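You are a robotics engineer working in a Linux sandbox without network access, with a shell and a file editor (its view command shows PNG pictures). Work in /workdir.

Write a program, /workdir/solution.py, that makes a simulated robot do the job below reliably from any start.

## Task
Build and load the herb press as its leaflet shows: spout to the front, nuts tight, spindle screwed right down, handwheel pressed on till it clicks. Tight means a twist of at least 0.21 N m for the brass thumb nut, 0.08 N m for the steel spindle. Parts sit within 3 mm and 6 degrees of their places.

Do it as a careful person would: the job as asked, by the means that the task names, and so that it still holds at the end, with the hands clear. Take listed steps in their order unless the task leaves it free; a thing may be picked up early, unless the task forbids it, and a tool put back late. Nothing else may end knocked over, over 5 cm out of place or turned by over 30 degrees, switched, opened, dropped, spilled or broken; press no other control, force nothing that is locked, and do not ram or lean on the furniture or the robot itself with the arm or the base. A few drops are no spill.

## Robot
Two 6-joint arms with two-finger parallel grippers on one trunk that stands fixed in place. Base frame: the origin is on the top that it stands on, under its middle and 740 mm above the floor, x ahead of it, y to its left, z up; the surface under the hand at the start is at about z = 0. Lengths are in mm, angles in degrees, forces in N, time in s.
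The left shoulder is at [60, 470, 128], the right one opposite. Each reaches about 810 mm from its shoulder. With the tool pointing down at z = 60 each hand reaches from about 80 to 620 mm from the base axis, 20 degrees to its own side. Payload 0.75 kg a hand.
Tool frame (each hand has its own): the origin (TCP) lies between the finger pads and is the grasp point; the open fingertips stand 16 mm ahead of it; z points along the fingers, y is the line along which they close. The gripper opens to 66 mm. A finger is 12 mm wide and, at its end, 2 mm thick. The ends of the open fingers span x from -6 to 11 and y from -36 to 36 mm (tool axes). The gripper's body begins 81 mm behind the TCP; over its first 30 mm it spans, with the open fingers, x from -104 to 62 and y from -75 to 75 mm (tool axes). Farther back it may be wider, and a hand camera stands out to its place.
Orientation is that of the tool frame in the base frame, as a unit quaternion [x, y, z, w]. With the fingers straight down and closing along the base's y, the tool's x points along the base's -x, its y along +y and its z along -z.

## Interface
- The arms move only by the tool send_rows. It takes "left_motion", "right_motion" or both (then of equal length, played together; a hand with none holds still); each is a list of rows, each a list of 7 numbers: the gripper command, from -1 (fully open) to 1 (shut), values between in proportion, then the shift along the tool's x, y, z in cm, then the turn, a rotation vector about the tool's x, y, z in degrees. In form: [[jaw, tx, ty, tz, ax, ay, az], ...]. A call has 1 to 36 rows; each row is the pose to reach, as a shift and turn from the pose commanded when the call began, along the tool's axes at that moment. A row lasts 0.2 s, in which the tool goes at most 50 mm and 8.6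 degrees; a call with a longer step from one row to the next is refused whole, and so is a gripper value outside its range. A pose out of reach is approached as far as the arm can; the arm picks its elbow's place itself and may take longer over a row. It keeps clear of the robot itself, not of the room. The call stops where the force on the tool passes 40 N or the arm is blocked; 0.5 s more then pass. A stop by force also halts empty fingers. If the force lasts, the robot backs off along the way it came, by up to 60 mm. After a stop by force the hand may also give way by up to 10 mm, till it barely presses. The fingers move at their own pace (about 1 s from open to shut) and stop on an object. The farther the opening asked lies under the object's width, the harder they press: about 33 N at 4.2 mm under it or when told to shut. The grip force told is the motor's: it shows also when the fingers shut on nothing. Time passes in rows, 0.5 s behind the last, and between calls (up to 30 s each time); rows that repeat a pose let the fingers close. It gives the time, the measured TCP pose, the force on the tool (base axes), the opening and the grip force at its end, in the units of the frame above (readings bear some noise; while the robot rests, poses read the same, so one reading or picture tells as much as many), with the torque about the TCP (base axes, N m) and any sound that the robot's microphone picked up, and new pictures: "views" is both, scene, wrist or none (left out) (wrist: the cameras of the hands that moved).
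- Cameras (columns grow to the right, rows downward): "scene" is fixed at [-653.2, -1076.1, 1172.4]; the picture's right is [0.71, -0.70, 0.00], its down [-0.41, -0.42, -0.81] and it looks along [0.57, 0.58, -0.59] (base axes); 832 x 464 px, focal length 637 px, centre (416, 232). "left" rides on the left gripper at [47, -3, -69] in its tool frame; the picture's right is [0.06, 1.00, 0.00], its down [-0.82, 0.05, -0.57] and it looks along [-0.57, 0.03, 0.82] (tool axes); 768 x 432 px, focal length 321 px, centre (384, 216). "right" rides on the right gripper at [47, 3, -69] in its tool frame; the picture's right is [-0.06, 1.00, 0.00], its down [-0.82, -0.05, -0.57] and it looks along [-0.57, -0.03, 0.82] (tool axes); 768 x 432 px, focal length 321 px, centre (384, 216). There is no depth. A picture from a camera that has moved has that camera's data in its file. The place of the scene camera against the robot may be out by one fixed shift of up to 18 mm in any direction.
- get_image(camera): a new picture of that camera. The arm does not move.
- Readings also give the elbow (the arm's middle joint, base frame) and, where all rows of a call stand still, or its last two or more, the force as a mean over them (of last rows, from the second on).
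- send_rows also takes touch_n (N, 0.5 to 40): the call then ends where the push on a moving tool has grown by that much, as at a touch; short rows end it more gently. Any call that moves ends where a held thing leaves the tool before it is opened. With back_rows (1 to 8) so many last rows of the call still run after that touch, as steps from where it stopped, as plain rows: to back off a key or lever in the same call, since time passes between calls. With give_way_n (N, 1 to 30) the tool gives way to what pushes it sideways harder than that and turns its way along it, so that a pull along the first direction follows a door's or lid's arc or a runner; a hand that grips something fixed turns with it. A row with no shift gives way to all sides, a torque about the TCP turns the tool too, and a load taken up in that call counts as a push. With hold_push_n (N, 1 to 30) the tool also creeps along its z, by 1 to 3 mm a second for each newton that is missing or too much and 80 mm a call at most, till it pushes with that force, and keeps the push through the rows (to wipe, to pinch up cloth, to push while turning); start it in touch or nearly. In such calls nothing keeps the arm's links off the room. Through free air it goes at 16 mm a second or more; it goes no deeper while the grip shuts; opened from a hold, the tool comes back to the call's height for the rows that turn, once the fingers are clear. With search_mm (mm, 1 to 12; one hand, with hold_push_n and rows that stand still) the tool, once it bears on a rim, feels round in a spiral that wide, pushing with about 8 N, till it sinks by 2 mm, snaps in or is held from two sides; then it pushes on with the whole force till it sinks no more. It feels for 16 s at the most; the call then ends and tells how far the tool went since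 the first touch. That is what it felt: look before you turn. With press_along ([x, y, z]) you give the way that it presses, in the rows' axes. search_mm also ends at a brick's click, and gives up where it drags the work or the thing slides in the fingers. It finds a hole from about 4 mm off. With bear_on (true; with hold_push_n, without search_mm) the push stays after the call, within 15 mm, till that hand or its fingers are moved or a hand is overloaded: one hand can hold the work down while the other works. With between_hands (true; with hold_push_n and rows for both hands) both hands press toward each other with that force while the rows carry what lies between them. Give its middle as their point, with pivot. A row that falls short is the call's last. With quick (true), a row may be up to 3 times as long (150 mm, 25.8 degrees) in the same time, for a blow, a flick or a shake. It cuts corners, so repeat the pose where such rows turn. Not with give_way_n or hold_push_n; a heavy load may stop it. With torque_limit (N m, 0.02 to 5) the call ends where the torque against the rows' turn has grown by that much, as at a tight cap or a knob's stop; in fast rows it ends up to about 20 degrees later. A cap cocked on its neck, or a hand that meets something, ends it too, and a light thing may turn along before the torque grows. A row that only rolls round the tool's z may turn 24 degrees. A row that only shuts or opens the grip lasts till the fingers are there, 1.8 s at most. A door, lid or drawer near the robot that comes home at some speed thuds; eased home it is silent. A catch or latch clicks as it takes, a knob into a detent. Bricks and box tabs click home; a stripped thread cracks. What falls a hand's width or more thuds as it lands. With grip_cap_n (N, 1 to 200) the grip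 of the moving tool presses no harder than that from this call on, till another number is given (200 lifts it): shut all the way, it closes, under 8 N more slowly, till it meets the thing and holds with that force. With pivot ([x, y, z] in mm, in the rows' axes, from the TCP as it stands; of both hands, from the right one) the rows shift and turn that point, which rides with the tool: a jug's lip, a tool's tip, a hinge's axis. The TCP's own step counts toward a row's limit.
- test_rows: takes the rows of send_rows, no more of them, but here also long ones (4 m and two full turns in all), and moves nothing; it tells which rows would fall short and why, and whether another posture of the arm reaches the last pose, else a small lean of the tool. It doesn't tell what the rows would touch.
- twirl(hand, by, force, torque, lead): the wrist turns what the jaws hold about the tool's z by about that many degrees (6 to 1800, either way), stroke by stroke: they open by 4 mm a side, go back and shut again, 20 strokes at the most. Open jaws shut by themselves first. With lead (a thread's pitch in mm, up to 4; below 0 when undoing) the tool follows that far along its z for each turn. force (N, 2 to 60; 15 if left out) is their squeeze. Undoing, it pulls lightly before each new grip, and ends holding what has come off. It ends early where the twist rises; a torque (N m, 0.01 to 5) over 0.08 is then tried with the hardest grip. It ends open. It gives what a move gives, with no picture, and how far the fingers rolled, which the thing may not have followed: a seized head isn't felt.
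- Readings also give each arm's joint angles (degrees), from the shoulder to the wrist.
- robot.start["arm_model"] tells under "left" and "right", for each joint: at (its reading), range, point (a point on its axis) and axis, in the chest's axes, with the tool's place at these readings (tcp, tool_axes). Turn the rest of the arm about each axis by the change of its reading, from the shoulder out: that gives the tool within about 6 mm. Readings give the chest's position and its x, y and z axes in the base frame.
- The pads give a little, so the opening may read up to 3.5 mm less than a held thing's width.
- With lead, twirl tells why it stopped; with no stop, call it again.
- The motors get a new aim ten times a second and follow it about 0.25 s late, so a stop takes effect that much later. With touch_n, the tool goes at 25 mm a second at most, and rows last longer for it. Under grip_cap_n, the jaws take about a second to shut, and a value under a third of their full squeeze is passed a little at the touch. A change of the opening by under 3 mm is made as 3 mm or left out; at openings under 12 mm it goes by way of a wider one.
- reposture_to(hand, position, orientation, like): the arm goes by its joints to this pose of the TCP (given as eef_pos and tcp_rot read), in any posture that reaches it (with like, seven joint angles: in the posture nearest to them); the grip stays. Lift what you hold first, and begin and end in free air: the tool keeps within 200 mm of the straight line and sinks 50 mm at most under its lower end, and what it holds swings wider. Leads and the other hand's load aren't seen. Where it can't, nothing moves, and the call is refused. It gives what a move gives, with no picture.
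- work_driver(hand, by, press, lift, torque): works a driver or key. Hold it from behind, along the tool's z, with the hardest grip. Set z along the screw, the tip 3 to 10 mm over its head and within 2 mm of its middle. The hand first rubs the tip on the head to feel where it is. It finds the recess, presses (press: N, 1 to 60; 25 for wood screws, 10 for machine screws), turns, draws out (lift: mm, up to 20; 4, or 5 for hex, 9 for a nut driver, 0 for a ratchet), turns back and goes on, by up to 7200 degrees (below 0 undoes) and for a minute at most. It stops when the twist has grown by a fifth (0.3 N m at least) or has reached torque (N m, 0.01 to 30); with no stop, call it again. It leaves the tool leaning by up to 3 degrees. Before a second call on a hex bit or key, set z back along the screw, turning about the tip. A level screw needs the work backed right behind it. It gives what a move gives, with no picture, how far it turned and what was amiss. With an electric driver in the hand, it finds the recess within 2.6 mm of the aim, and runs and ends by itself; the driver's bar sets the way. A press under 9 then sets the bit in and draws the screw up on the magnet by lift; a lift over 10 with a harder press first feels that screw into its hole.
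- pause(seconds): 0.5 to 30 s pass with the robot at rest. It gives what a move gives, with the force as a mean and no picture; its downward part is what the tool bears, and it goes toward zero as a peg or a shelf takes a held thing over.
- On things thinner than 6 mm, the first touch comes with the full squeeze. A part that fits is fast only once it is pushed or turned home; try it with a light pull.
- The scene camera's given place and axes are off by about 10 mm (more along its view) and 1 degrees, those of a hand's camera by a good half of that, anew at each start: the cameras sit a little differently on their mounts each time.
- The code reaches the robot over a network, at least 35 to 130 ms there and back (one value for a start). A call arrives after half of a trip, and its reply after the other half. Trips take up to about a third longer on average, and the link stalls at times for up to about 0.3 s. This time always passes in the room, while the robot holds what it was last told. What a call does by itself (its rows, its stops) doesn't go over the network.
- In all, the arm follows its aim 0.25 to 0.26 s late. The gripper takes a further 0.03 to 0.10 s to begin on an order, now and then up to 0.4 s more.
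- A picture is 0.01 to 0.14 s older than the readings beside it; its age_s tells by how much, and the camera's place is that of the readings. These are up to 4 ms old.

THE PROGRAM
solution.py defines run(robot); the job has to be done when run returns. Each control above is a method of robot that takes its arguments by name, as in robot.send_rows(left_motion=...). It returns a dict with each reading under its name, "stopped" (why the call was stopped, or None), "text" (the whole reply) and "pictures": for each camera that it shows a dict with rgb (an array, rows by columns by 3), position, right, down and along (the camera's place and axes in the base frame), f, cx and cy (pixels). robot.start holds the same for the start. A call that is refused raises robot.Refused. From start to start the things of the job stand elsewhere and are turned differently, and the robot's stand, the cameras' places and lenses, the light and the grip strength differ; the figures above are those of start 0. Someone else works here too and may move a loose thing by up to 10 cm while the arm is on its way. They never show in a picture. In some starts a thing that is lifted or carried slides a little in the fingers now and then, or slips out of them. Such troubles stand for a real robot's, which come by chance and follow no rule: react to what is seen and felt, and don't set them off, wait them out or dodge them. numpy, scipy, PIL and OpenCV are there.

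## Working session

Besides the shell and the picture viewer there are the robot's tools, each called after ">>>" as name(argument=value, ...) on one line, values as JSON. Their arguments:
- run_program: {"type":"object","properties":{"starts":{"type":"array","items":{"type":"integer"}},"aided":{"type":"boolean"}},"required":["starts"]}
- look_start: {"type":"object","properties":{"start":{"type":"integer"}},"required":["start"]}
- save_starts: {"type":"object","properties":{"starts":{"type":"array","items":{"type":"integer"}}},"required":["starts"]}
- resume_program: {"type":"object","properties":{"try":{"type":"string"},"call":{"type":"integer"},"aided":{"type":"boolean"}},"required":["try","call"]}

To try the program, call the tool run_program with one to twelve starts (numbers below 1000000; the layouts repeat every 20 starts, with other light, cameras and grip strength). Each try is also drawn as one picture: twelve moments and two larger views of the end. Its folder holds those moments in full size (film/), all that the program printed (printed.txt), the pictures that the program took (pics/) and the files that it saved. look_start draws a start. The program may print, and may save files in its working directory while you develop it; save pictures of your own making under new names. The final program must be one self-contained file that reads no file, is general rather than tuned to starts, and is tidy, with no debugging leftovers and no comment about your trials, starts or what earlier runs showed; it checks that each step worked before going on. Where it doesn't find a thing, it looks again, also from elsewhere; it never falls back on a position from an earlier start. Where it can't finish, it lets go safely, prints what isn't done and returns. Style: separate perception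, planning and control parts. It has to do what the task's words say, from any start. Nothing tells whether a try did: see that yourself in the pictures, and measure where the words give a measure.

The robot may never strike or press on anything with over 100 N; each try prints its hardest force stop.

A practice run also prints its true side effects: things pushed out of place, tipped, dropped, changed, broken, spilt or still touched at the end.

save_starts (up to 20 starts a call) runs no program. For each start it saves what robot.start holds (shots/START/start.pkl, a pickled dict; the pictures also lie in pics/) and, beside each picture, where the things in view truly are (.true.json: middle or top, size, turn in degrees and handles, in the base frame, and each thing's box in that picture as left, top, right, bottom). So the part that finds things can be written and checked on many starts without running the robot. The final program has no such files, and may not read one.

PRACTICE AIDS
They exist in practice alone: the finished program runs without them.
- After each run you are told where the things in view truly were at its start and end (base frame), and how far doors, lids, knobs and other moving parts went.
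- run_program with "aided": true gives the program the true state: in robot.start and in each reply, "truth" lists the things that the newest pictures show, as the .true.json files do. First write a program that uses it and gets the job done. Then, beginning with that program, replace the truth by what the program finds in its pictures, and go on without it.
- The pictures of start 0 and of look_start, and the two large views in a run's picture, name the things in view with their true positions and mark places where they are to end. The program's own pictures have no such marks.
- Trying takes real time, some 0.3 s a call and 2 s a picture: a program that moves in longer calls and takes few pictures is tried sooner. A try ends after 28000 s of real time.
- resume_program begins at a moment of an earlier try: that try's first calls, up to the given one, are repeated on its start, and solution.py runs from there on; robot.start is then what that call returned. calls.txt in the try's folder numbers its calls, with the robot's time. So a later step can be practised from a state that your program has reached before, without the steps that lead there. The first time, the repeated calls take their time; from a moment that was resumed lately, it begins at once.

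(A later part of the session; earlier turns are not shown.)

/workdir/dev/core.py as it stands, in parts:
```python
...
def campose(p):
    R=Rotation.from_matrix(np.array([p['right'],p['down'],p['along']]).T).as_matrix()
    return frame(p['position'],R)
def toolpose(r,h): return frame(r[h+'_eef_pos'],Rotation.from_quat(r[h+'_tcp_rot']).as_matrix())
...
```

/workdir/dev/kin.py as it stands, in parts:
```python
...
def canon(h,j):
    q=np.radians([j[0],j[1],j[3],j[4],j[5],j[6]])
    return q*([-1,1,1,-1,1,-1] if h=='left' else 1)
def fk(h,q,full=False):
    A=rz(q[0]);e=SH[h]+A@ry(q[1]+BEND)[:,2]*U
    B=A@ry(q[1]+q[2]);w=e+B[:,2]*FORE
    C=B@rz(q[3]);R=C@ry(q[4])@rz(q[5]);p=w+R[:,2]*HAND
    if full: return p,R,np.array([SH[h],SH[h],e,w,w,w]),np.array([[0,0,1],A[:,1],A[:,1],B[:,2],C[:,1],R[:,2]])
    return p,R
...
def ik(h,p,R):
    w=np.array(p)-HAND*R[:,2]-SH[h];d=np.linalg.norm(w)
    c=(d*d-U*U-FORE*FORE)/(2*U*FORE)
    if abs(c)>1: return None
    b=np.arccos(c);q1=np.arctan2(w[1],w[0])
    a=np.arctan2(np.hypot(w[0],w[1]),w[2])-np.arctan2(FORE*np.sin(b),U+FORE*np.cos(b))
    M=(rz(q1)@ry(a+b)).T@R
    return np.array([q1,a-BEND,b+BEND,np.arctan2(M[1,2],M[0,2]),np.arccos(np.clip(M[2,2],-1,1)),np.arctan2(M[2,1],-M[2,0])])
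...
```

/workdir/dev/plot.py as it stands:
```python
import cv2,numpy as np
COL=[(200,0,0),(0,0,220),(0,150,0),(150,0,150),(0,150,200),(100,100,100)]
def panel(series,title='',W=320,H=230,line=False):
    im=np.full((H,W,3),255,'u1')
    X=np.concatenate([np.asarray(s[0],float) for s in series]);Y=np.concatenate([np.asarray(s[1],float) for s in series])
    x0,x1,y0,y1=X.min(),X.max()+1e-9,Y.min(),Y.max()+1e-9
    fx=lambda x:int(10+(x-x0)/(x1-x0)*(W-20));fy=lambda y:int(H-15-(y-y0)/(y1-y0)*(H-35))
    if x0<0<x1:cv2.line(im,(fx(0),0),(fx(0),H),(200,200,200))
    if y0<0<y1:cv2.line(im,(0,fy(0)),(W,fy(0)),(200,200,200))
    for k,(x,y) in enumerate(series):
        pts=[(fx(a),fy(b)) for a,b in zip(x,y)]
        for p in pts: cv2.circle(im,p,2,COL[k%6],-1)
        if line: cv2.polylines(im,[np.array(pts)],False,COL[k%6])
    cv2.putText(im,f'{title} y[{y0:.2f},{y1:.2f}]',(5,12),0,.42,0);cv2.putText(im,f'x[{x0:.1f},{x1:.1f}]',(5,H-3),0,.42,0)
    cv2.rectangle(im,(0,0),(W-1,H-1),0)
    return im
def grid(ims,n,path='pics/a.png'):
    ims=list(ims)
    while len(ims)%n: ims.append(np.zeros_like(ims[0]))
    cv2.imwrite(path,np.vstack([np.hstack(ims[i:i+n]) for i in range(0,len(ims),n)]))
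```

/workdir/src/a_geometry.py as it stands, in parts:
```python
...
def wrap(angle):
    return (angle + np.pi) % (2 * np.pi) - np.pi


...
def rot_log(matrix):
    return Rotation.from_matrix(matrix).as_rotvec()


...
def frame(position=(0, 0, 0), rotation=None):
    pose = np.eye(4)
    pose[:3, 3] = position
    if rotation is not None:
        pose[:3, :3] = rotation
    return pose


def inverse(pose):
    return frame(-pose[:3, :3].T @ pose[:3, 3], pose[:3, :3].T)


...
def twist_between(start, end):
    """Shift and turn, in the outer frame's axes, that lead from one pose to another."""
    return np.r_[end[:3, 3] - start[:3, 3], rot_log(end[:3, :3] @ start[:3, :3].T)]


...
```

View /workdir/pics/a.png

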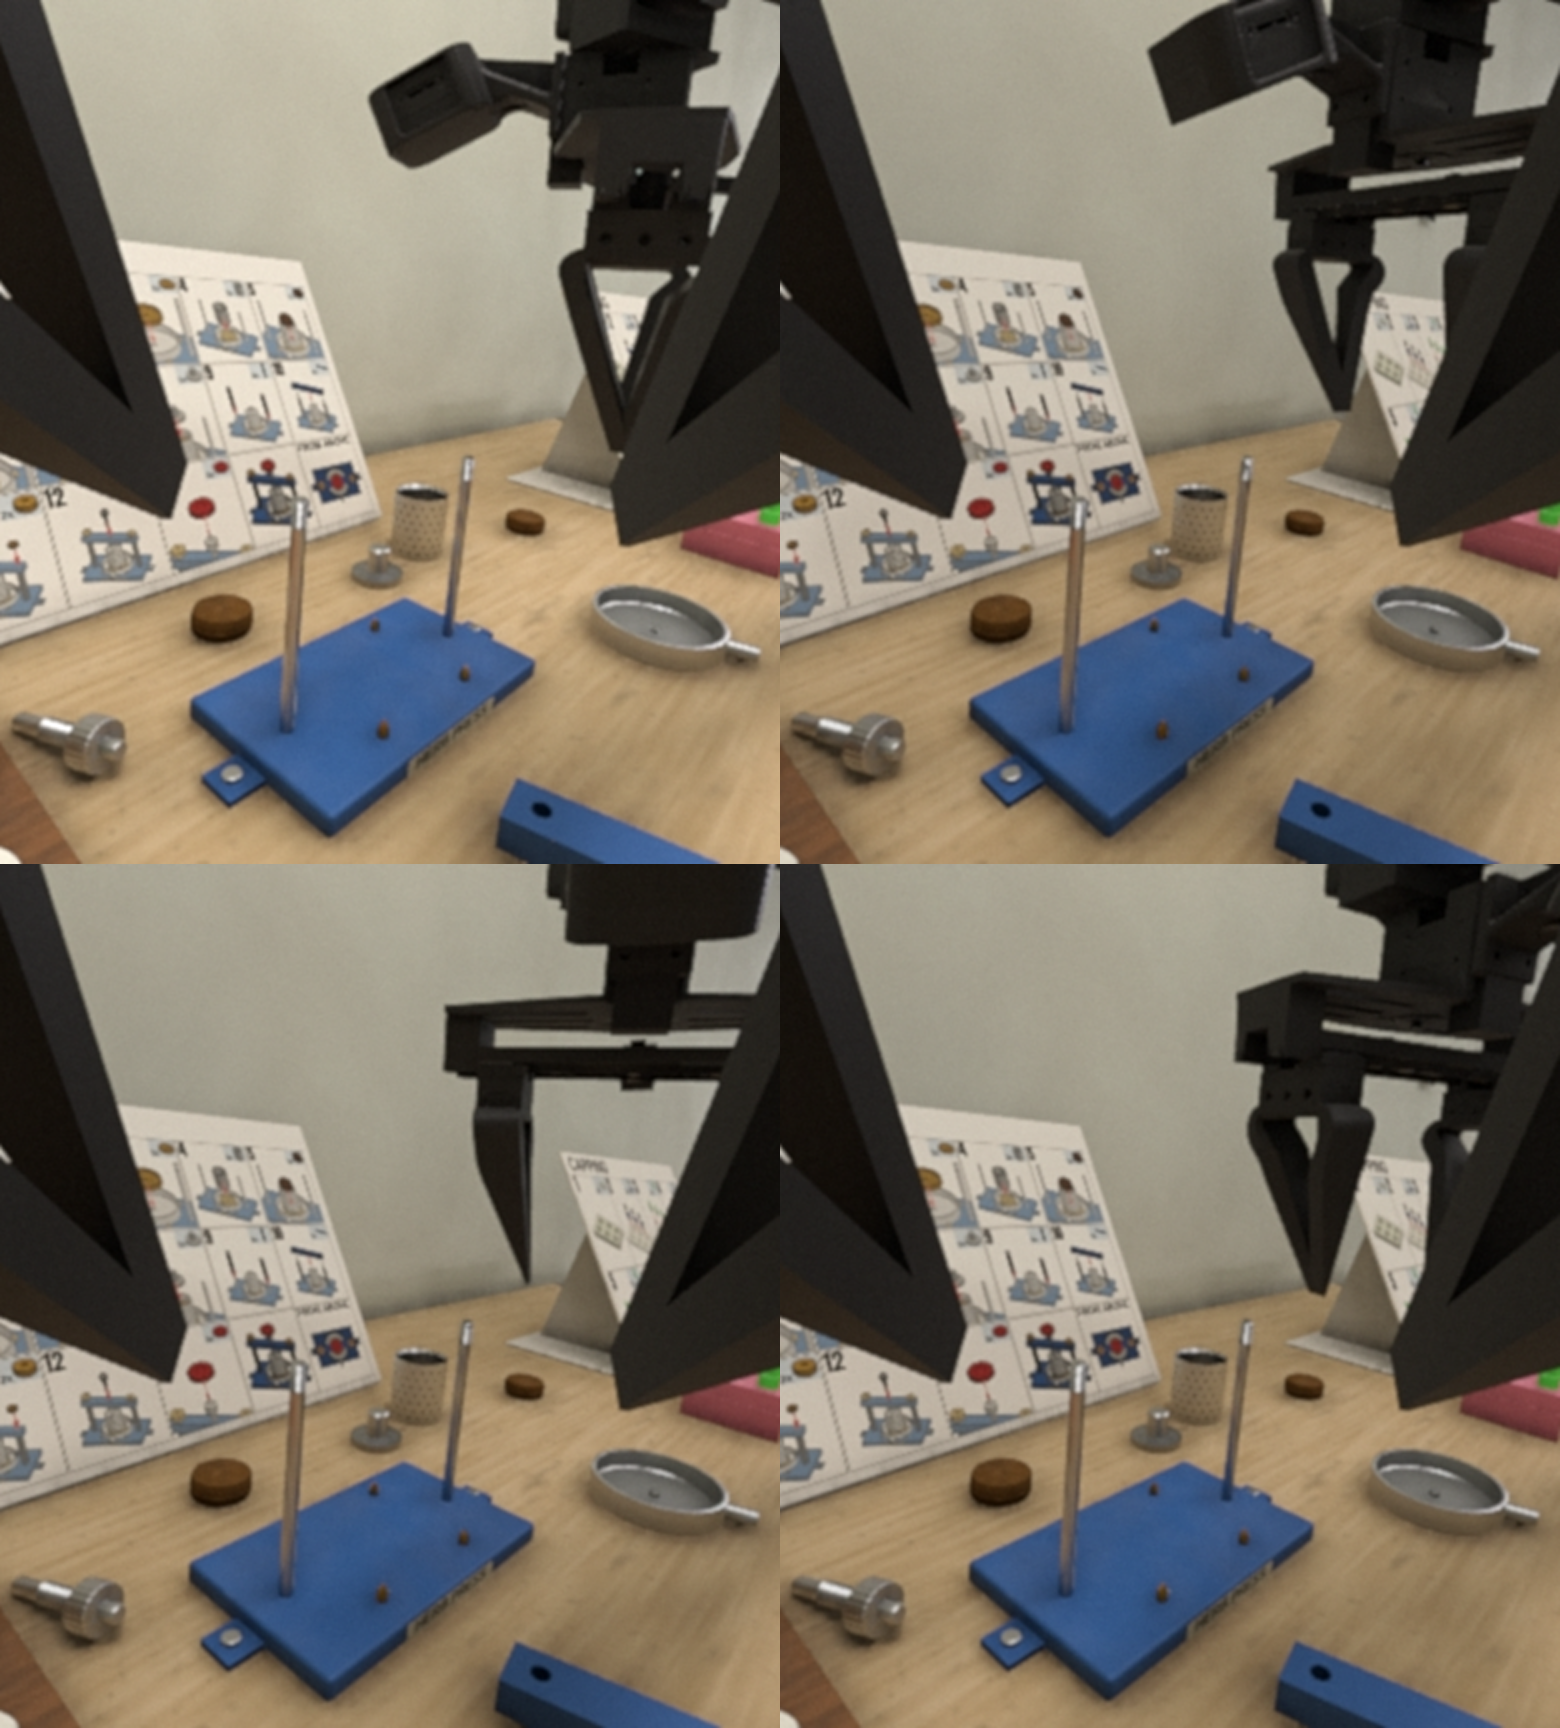

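```bash
cd /workdir && cat > dev/kfit3.py <<'E'
from core import *
from kin import ik,canon,fk,jac
D=pickle.load(open('dev/camposes2.pkl','rb'))
P_=[]
for s,by in((0,50),(4,-50),(7,-50),(15,-50)):
  for h in('left','right'):
    G=[g for g in D if g['s']==s and g['h']==h]
    E=[];Q=[];TQ=[]
    for g in G:
        cam=g['cam'].copy();cam[:3,3]=(cam[:3,3]-[0,0,12])*1.0415+[350,by,12]
        T=toolpose(g['r'],h);Tt=cam@inverse(g['m']);q=ik(h,T[:3,3],T[:3,:3]);q2=ik(h,Tt[:3,3],Tt[:3,:3])
        E.append(np.degrees(wrap(q2-q)));Q.append(np.degrees(q))
        p,R,P,A=fk(h,q,True);TQ.append([np.cross(p-R[:,2]*100-P[j],[0,0,-1])@A[j] for j in range(6)])
    E=np.array(E);TQ=np.array(TQ);Q=np.array(Q)
    print(s,h,E.mean(0),E.std(0))
    P_.append(panel([(TQ[:,4],E[:,4]),(TQ[:,3],E[:,3]-E[:,3].mean()+E[:,4].mean())],f'{s}{h} j5,j4 vs torque'))
    if s==15 and h=='right': print(np.c_[Q,E,[g['score'] for g in G]].round(1))
grid(P_,4)
E
timeout 100 python3 dev/kfit3.py
```

```text
Traceback (most recent call last):
  File "/workdir/dev/kfit3.py", line 12, in <module>
    E.append(np.degrees(wrap(q2-q)));Q.append(np.degrees(q))
                             ~~^~
TypeError: unsupported operand type(s) for -: 'NoneType' and 'float'
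```

View /workdir/pics/a.png

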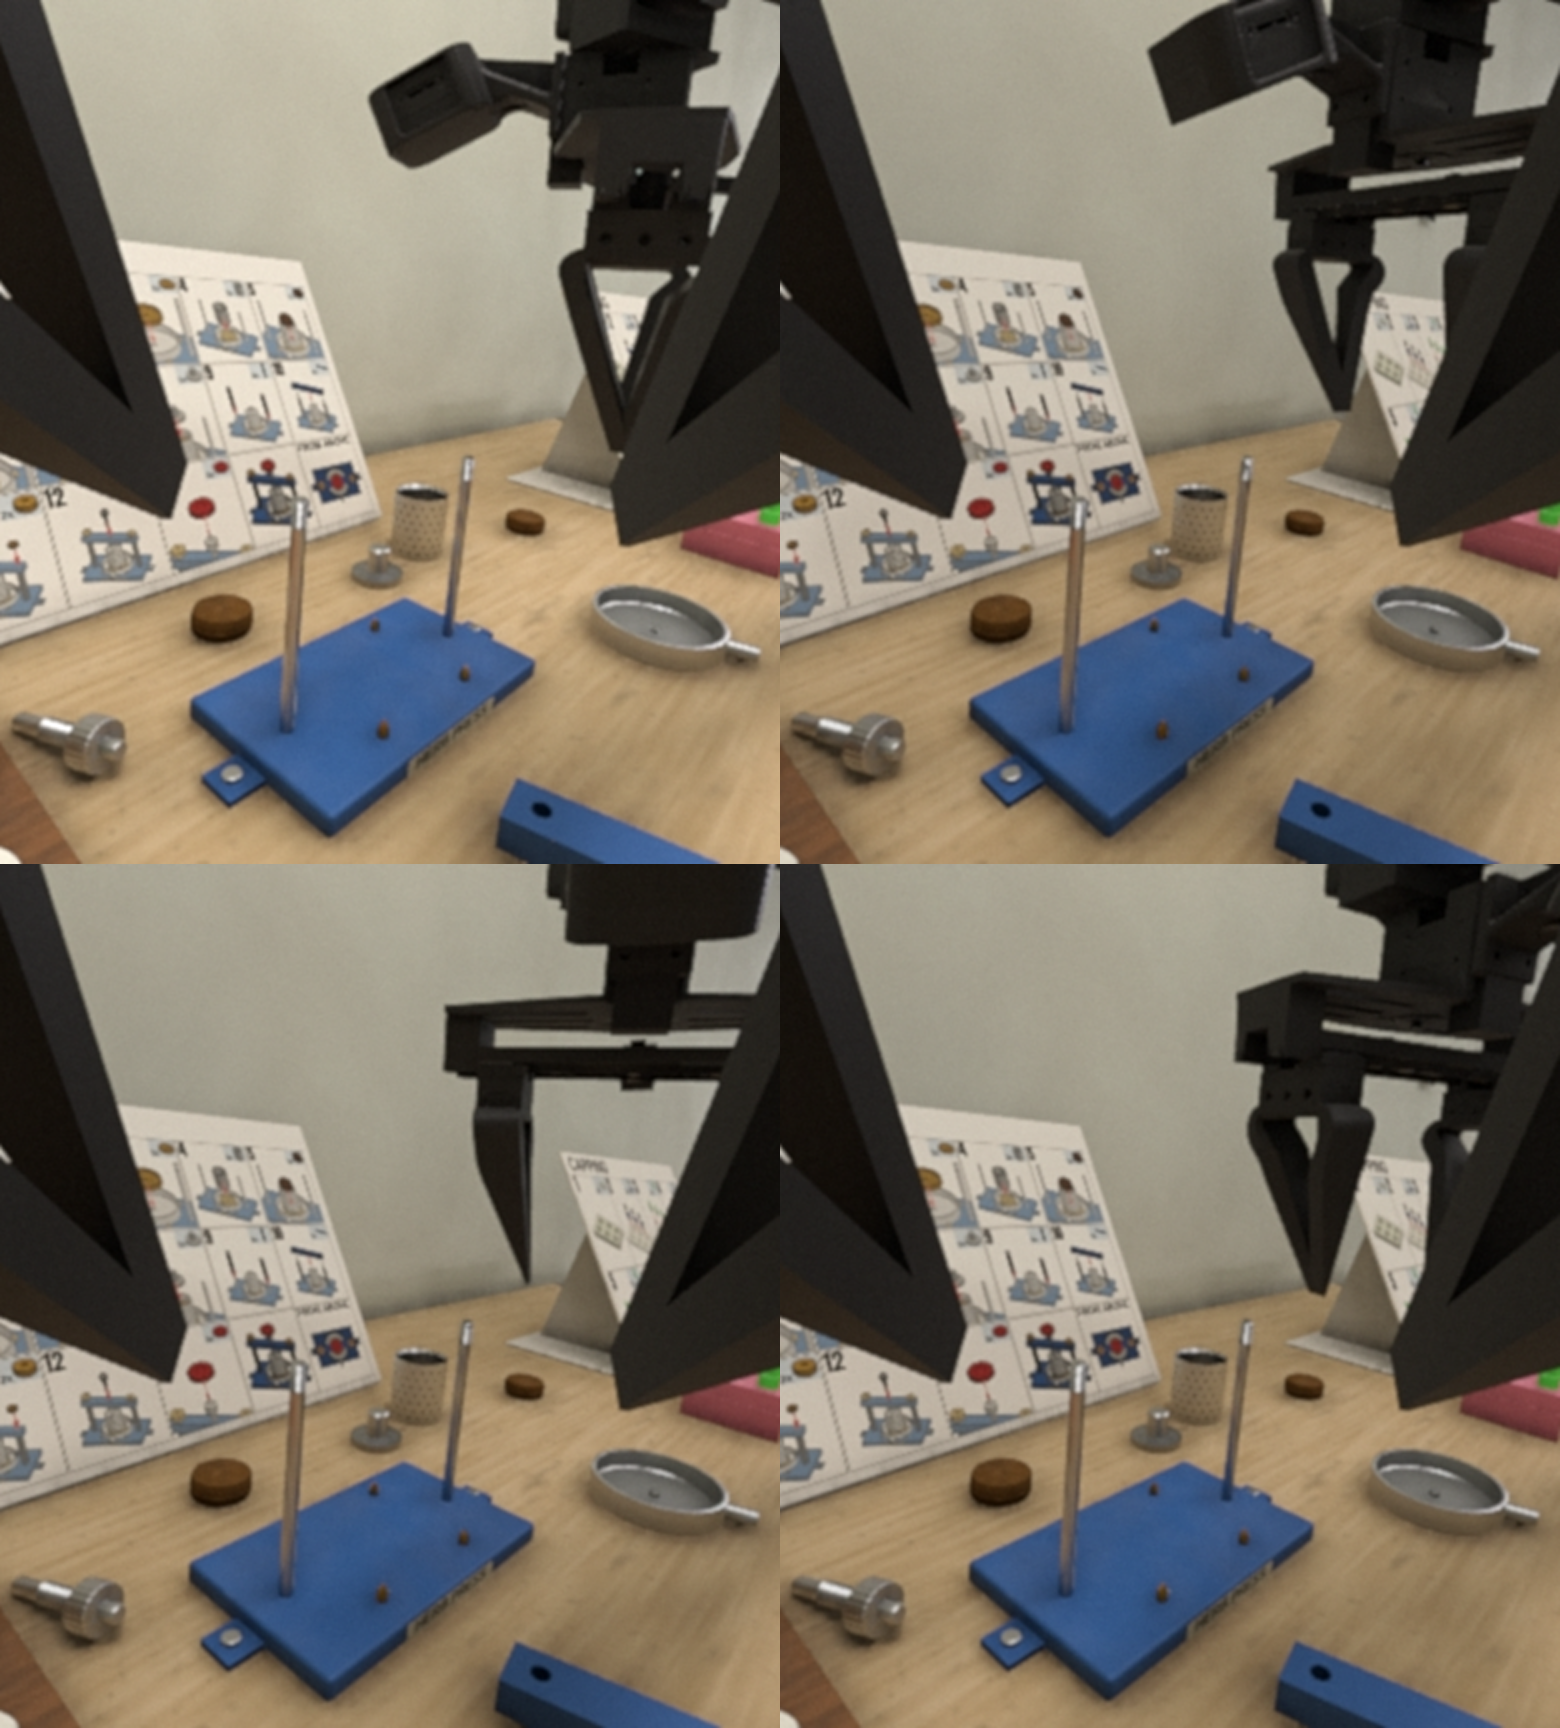

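```bash
cd /workdir && cat > dev/kfit3.py <<'E'
from core import *
from kin import ik,canon,fk,jac
D=pickle.load(open('dev/camposes2.pkl','rb'))
for s,by,h in((15,-50,'right'),):
    G=[g for g in D if g['s']==s and g['h']==h]
    for g in G:
        cam=g['cam'].copy();cam[:3,3]=(cam[:3,3]-[0,0,12])*1.0415+[350,by,12]
        T=toolpose(g['r'],h);Tt=cam@inverse(g['m']);q=ik(h,T[:3,3],T[:3,:3])
        print(np.degrees(q).round(0),(twist_between(T,Tt)*[1,1,1,57.3,57.3,57.3]).round(1),round(g['score'],2))
E
timeout 100 python3 dev/kfit3.py
```

```text
[ 69.  25.  57. -11.  96. 102.] [-10.2  11.   22.6  -0.2  -3.5  -2.3] 0.58
[ 66.  34.  34. -12. 113.  74.] [-9.   9.2 24.8 -0.5 -3.5 -3.1] 0.61
[ 57.  30.  46.  -4. 110.  27.] [-6.5  1.6 21.3 -1.3 -4.  -2.7] 0.62
[49.  7. 88. 12. 75.  0.] [-5.  -6.8 15.7 -1.8 -2.3 -1.6] 0.59
[53.  0. 91.  6. 77. 20.] [-8.5 -7.5 20.3 -1.6 -2.8 -1.9] 0.58
[ 62.  23.  52. -11. 104.  17.] [-6.4  2.4 26.8 -0.9 -3.3 -2.7] 0.57
[ 54.  25.  49.  10. 107.  62.] [-7.4  4.2 22.1 -2.1 -3.1 -3. ] 0.62
[ 47.  -0.  95.   4.  70. -63.] [  0.3 -12.2  19.6  -1.7  -2.4  -1.6] 0.61
[ 69.  32.  49. -18. 101. -30.] [-6.4  4.5 22.3 -0.1 -4.1 -2.1] 0.66
[ 65.  33.  48. -25.  99. -63.] [-1.2  4.1 25.7 -0.1 -4.1 -1.8] 0.64
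[ 55.  13.  77.  -6.  79. -52.] [ 0.6 -4.5 21.3 -1.  -3.  -1.7] 0.6
[61.  8. 89. -5. 74. -1.] [-7.1 -4.  17.5 -0.6 -3.1 -1.4] 0.55
[56.  9. 73.  5. 84. 37.] [-7.7 -0.1 22.9 -1.3 -2.6 -2.4] 0.62
[ 71.  22.  57. -22.  99. -70.] [-5.3  4.3 28.7  0.2 -3.9 -2. ] 0.65
[ 58.  13.  78.  -4.  77. -11.] [-3.4  1.8 21.6 -2.  -2.7 -2. ] 0.62
[66. 15. 68. -9. 84. 89.] [-8.4  8.1 24.8 -0.3 -2.8 -2.2] 0.59
[62. 26. 45. -3. 99. 89.] [-7.1  9.5 25.9 -0.8 -2.9 -3. ] 0.59
[ 71.  40.  36. -16. 109.  37.] [-11.8  10.   19.4  -0.2  -4.   -2.5] 0.59
[ 63.  26.  52.  -9. 107.  21.] [-7.9  2.3 23.7 -0.9 -3.8 -2.4] 0.58
[ 50.  25.  60.   1.  87. -74.] [ 5.3 -3.5 19.  -1.5 -2.8 -2.3] 0.59
[61. 17. 63. -1. 97. 21.] [-8.5  1.  23.4 -1.4 -3.3 -2.5] 0.58
[59. 17. 68. -7. 89. 17.] [-3.2 -0.2 22.4 -1.1 -2.8 -2. ] 0.58
[58. 32. 44.  3. 95. 99.] [12.2 11.6 23.6 -1.4  1.  -2.7] 0.53
[ 58.  18.  67.  -4.  92. -13.] [-3.8 -2.1 21.3 -1.3 -3.4 -2.1] 0.58
```

```bash
cd /workdir && sed -n '/^def run/,$p' runs/006_start4/solution.py; cat dev/fr2.py; timeout 100 python3 dev/fr2.py | tail -5; python3 -c "
import pickle
d=pickle.load(open('shots/0/start.pkl','rb'));print({k:v for k,v in d['pictures']['left'].items() if k!='rgb'});print(d['arm_model']['left']);print(d.keys())"
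```

```text
def run(robot):
    rng=np.random.default_rng(1)
    L=Arm(robot,'left'); R=Arm(robot,'right')
    R.go([300,-400,300],ori())
    for p0,Q in (([330,60,200],ori(-45)),([280,250,120],ori(-20))):
        r=robot.reposture_to(hand='left',position=[float(x) for x in p0],orientation=[float(x) for x in Rot.from_matrix(Q).as_quat()])
        L.p=np.array(p0,float);L.R=Q; print(r['text'][:200])
        q0=ik('left',p0,Q)
        amp=np.radians([.1,.25,.25,.15,.2,.15])
        for k in list(range(0,8))+list(range(8,-8,-1))+list(range(-8,1)):
            r=L.go(*fk('left',q0+amp*k)); rec('stair',L,r)
        for k in range(40):
            r=L.go(*fk('left',q0+amp*rng.uniform(-12,12,6))); rec('rand',L,r)
            if k%4==0:
                r=robot.pause(seconds=1.); rec('pause',L,r)
    pickle.dump(LOG,open('log.pkl','wb'))
import pickle,numpy as np,sys
sys.path.insert(0,'dev'); from lib0 import *; from kin import *; from plot import *
np.set_printoptions(precision=2,suppress=True,linewidth=200)
P=[]
for run in sys.argv[1:]:
    L=pickle.load(open(f'runs/{run}/log.pkl','rb'))
    for part in (L[:len(L)//2],L[len(L)//2:]):
        qc=np.degrees([ik(h,p,R) for t,h,p,R,r in part]);qm=np.degrees([ik(h,*pose(r,h)) for t,h,p,R,r in part]);tag=np.array([x[0] for x in part])
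        s=tag=='stair'
        for j in range(6): P.append(panel([(qc[s,j]-qc[0,j],qm[s,j]-qc[0,j])],f'stair j{j}',line=True,H=170))
        s=np.where(tag=='rand')[0]
        for j in range(6): P.append(panel([(qc[s,j]-qm[s-1,j],qm[s,j]-qc[s,j])],f'rand j{j}',H=170))
        s=np.where(tag=='pause')[0]; print('creep',np.abs(qm[s]-qm[s-1]).mean(0),np.abs([np.subtract(part[i][4]['left_eef_pos'],part[i-1][4]['left_eef_pos']) for i in s]).mean(0))
grid(P,6)
{'position': array([226.6,  90.4, 343.6]), 'right': array([-0.0562,  0.9983,  0.0143]), 'down': array([0.821 , 0.0381, 0.5696]), 'along': array([ 0.5681,  0.0437, -0.8218]), 'f': 320.6, 'cx': 384.0, 'cy': 216.0, 'age_s': 0.107}
{'at': [60.49, 16.97, 0.0, 58.03, 0.05, 105.86, 60.18], 'range': [[-175.0, 175.0], [-104.0, 70.0], [0.0, 0.0], [2.0, 178.0], [-175.0, 175.0], [-105.0, 126.0], [-175.0, 175.0]], 'point': [[60.0, 470.0, -48.0], [60.0, 470.0, 0.0], [60.0, 470.0, 0.0], [131.2, 344.2, 269.6], [226.3, 176.1, 321.4], [273.9, 92.1, 347.3], [273.1, 93.4, 242.5]], 'axis': [[0.0, 0.0, -1.0], [0.8703, 0.4926, 0.0], [0.0, 0.0, 0.0], [0.8703, 0.4926, 0.0], [-0.4758, 0.8406, -0.2589], [0.8704, 0.4924, -0.0008], [0.0081, -0.0127, 0.9999]], 'slides': [False, False, False, False, False, False, False], 'tcp': [272.4, 94.6, 147.5], 'tool_axes': [[-1.0, 0.0048, 0.0074], [0.0049, 0.9999, 0.0126], [-0.0073, 0.0127, -0.9999]]}
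dict_keys(['stopped', 'text', 'clock', 'left_eef_pos', 'left_tcp_rot', 'left_force', 'left_moment', 'left_finger_gap', 'left_grip_force', 'left_joint angles', 'left_elbow', 'right_eef_pos', 'right_tcp_rot', 'right_force', 'right_moment', 'right_finger_gap', 'right_grip_force', 'right_joint angles', 'right_elbow', 'chest position', 'chest axes', 'pictures', 'arm_model'])Traceback (most recent call last):
  File "/workdir/dev/fr2.py", line 14, in <module>
    grid(P,6)
    ~~~~^^^^^
  File "/workdir/dev/plot.py", line 20, in grid
    cv2.imwrite(path,np.vstack([np.hstack(ims[i:i+n]) for i in range(0,len(ims),n)]))
                     ~~~~~~~~~^^^^^^^^^^^^^^^^^^^^^^^^^^^^^^^^^^^^^^^^^^^^^^^^^^^^^^
    return _nx.concatenate(arrs, 0, dtype=dtype, casting=casting)
           ~~~~~~~~~~~~~~~^^^^^^^^^^^^^^^^^^^^^^^^^^^^^^^^^^^^^^^
ValueError: need at least one array to concatenate
```

```bash
cd /workdir && timeout 100 python3 dev/fr2.py 006_start4 | tail -5
```

```text
creep [0.03 0.1  0.14 0.12 0.1  0.05] [0.33 0.33 0.67]
creep [0.04 0.05 0.08 0.11 0.09 0.08] [0.34 0.43 0.52]
```

View /workdir/pics/a.png

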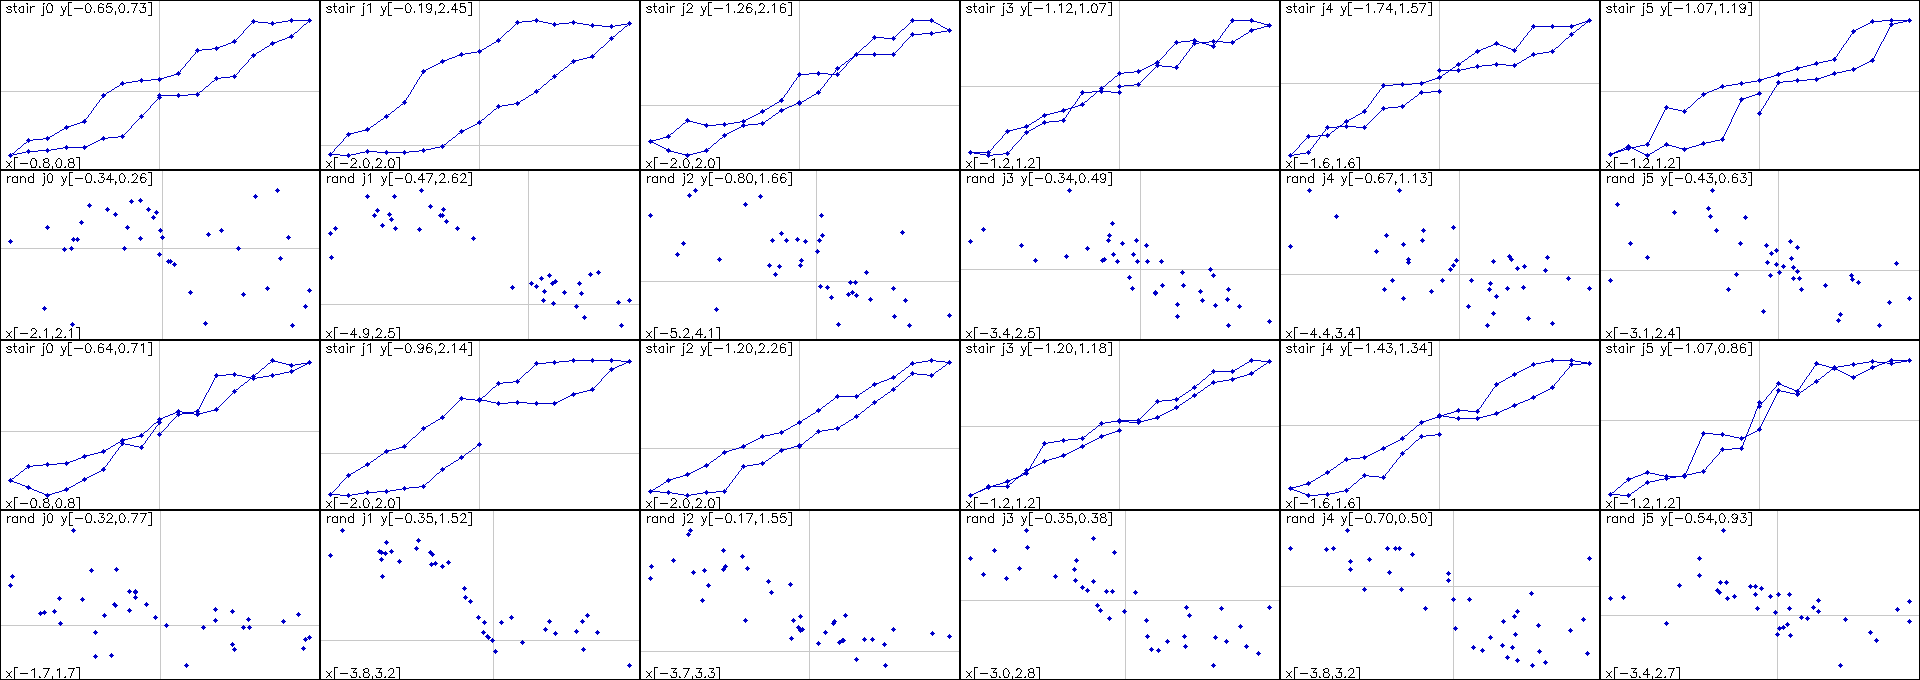

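```bash
cd /workdir && cat > dev/fr3.py <<'E'
from core import *
from kin import *
L=pickle.load(open('runs/006_start4/log.pkl','rb'))
E=[];
for t,h,p,R,r in L:
    T=toolpose(r,h);q=canon(h,r[h+'_joint angles']);E.append(twist_between(frame(*fk(h,q)),T)*[1,1,1,57.3,57.3,57.3])
print('pose-fk',np.mean(E,0),np.std(E,0))
for t,h,p,R,r in L[:34]:
    qc=np.degrees(ik(h,p,R));print(t,np.degrees(canon(h,r[h+'_joint angles'])),(np.degrees(canon(h,r[h+'_joint angles']))-qc).round(2),r[h+'_force'],r[h+'_moment'])
L=pickle.load(open('runs/005_start4/log.pkl','rb'))
E=[];F=[]
for t,h,p,R,r in L:
    if t=='view' and h=='left':
        m=inverse(toolpose(r,h))@campose(r['pictures'][h]);E.append(np.r_[m[:3,3],np.degrees(rot_log(m[:3,:3]))])
        m=inverse(frame(*fk(h,canon(h,r[h+'_joint angles']))))@campose(r['pictures'][h]);F.append(np.r_[m[:3,3],np.degrees(rot_log(m[:3,:3]))])
print(np.std(E,0),np.std(F,0))
E
timeout 100 python3 dev/fr3.py
```

```text
pose-fk [ 0.05 -0.05  0.15 -0.02 -0.04  0.05] [0.22 0.21 0.28 0.07 0.05 0.06]
stair [-56.7  28.3  55.7  -0.   96.9 -12. ] [-0.07  0.43  0.17  0.    0.31 -0.37] [-0.5, 0.8, 0.6] [0.05, 0.03, 0.03]
stair [-56.7  28.6  55.9  -0.   96.9 -11.5] [-0.17  0.48  0.12 -0.15  0.11 -0.02] [-0.5, -1.0, 1.2] [0.04, 0.02, -0.02]
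stair [-56.7  28.6  56.6   0.4  96.9 -11.5] [-0.27  0.23  0.57  0.1  -0.09 -0.17] [1.0, -1.1, 1.5] [0.05, 0.09, 0.01]
stair [-56.5  29.   56.7   0.4  97.2 -11.4] [-0.17  0.38  0.42 -0.05  0.01 -0.22] [-1.8, 2.3, -1.0] [-0.06, -0.08, 0.03]
stair [-56.5  29.3  56.7   0.7  97.2 -11.4] [-0.27  0.43  0.17  0.1  -0.19 -0.37] [-1.4, 1.2, 0.3] [-0.07, -0.02, -0.01]
stair [-56.3  29.5  56.9   0.7  97.2 -11.2] [-0.17  0.38  0.12 -0.05 -0.39 -0.32] [-0.6, -0.5, 0.1] [-0.07, -0.02, 0.04]
stair [-56.2  29.7  57.2   0.8  97.5 -11.1] [-0.17  0.33  0.17 -0.1  -0.29 -0.37] [0.3, -0.4, -0.1] [-0.08, 0.0, -0.02]
stair [-56.1  29.9  57.4   0.9  97.8 -10.5] [-0.17  0.28  0.12 -0.15 -0.19  0.08] [-0.5, -0.3, 0.8] [-0.07, -0.03, -0.04]
stair [-55.9  30.3  57.4   1.   98.2 -10.3] [-0.07  0.43 -0.13 -0.2   0.01  0.13] [-0.3, -0.2, 1.1] [-0.06, -0.04, 0.02]
stair [-55.9  30.3  57.5   1.1  98.1 -10.3] [0.03 0.68 0.22 0.05 0.11 0.28] [1.2, -1.4, 1.2] [0.09, 0.08, -0.01]
stair [-55.9  30.3  57.6   1.   98.1 -10.3] [0.13 0.93 0.57 0.1  0.31 0.43] [-2.7, 1.7, -0.8] [0.01, -0.01, -0.01]
stair [-55.9  30.3  57.2   0.7  98.1 -10.6] [ 0.23  1.18  0.42 -0.05  0.51  0.28] [-1.5, 1.1, -1.0] [0.02, 0.04, 0.0]
stair [-56.1  30.3  57.2   0.7  97.5 -11. ] [0.13 1.43 0.67 0.1  0.11 0.03] [0.7, -0.6, -0.5] [0.06, 0.04, -0.01]
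stair [-56.2  30.3  56.9   0.7  97.5 -11.1] [0.13 1.68 0.62 0.25 0.31 0.08] [0.3, 0.5, -1.1] [0.07, 0.0, -0.02]
stair [-56.3  30.3  56.3   0.5  97.4 -11.2] [0.13 1.93 0.27 0.2  0.41 0.13] [0.2, 0.1, -2.1] [0.04, 0.0, 0.0]
stair [-56.5  30.   56.3   0.3  97.1 -11.4] [0.03 1.88 0.52 0.15 0.31 0.08] [1.6, -2.7, 0.7] [0.07, 0.03, -0.02]
stair [-56.5  29.8  56.3   0.1  96.8 -11.4] [0.13 1.93 0.77 0.1  0.21 0.23] [1.0, -0.3, -0.9] [0.03, 0.0, -0.02]
stair [-56.5  29.7  55.5  -0.1  96.8 -11.5] [0.23 2.08 0.22 0.05 0.41 0.28] [1.4, -1.8, -0.4] [0.03, 0.03, 0.01]
stair [-56.6  29.5  55.4  -0.3  96.6 -11.6] [ 0.23  2.13  0.37 -0.    0.41  0.33] [-0.8, -0.2, -1.0] [0.02, -0.05, -0.01]
stair [-56.7  29.4  55.1  -0.5  96.6 -11.7] [ 0.23  2.28  0.32 -0.05  0.61  0.38] [1.1, -1.7, -1.0] [0.08, 0.03, -0.01]
stair [-56.9  28.7  55.1  -0.5  95.9 -11.9] [0.13 1.83 0.57 0.1  0.11 0.33] [1.8, -3.6, 1.2] [0.04, 0.07, -0.08]
stair [-57.   28.4  55.1  -0.7  95.7 -11.9] [0.13 1.78 0.82 0.05 0.11 0.48] [0.7, -1.3, 1.2] [0.05, -0.02, -0.02]
stair [-57.1  28.3  55.   -0.8  95.5 -12.5] [0.13 1.93 0.97 0.1  0.11 0.03] [1.8, -0.9, -0.7] [0.07, 0.02, 0.0]
stair [-57.1  28.1  54.8  -1.2  95.3 -12.5] [ 0.23  1.98  1.02 -0.15  0.11  0.18] [0.8, -1.3, -0.8] [0.12, 0.0, -0.01]
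stair [-57.3  27.8  54.4  -1.2  95.  -12.6] [ 0.13  1.93  0.87 -0.    0.01  0.23] [1.3, 0.1, -0.8] [0.07, 0.01, -0.02]
stair [-57.3  27.8  54.3  -1.1  95.  -12.6] [ 0.03  1.68  0.52 -0.05 -0.19  0.08] [2.5, -3.9, 0.2] [0.04, 0.03, -0.01]
stair [-57.2  27.8  54.3  -1.1  95.6 -12.6] [ 0.03  1.43  0.27 -0.2   0.21 -0.07] [0.6, 0.2, -1.0] [-0.09, -0.04, 0.0]
stair [-57.2  27.8  54.4  -0.7  95.6 -12.6] [-0.07  1.18  0.12  0.05  0.01 -0.22] [0.9, -3.0, -0.2] [0.0, 0.05, 0.0]
stair [-57.2  27.8  54.8  -0.6  95.5 -12.5] [-0.17  0.93  0.27 -0.   -0.29 -0.27] [1.0, -2.0, 0.4] [0.01, -0.02, 0.02]
stair [-57.1  27.8  55.1  -0.6  96.  -12.4] [-0.17  0.68  0.32 -0.15  0.01 -0.32] [0.0, 0.4, -0.7] [-0.06, -0.05, 0.0]
stair [-57.1  27.8  55.1  -0.2  96.  -12.4] [-0.27  0.43  0.07  0.1  -0.19 -0.47] [0.1, 0.2, 0.3] [-0.05, 0.01, -0.01]
stair [-56.9  28.1  55.5  -0.1  96.3 -11.7] [-0.17  0.48  0.22  0.05 -0.09  0.08] [-1.0, 1.5, -0.4] [-0.05, -0.01, -0.01]
stair [-56.7  28.4  55.6  -0.1  96.5 -11.6] [-0.07  0.53  0.07 -0.1  -0.09  0.03] [1.0, -0.5, 1.0] [-0.07, -0.02, 0.03]
rand [-56.7  30.7  54.6   1.5  95.7 -11.7] [-0.09  0.12  1.2  -0.12  0.01  0.21] [-2.1, 3.8, -0.2] [0.08, 0.05, -0.01]
[0.75 0.48 0.27 0.06 0.06 0.06] [0.78 0.51 0.32 0.05 0.06 0.05]
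```

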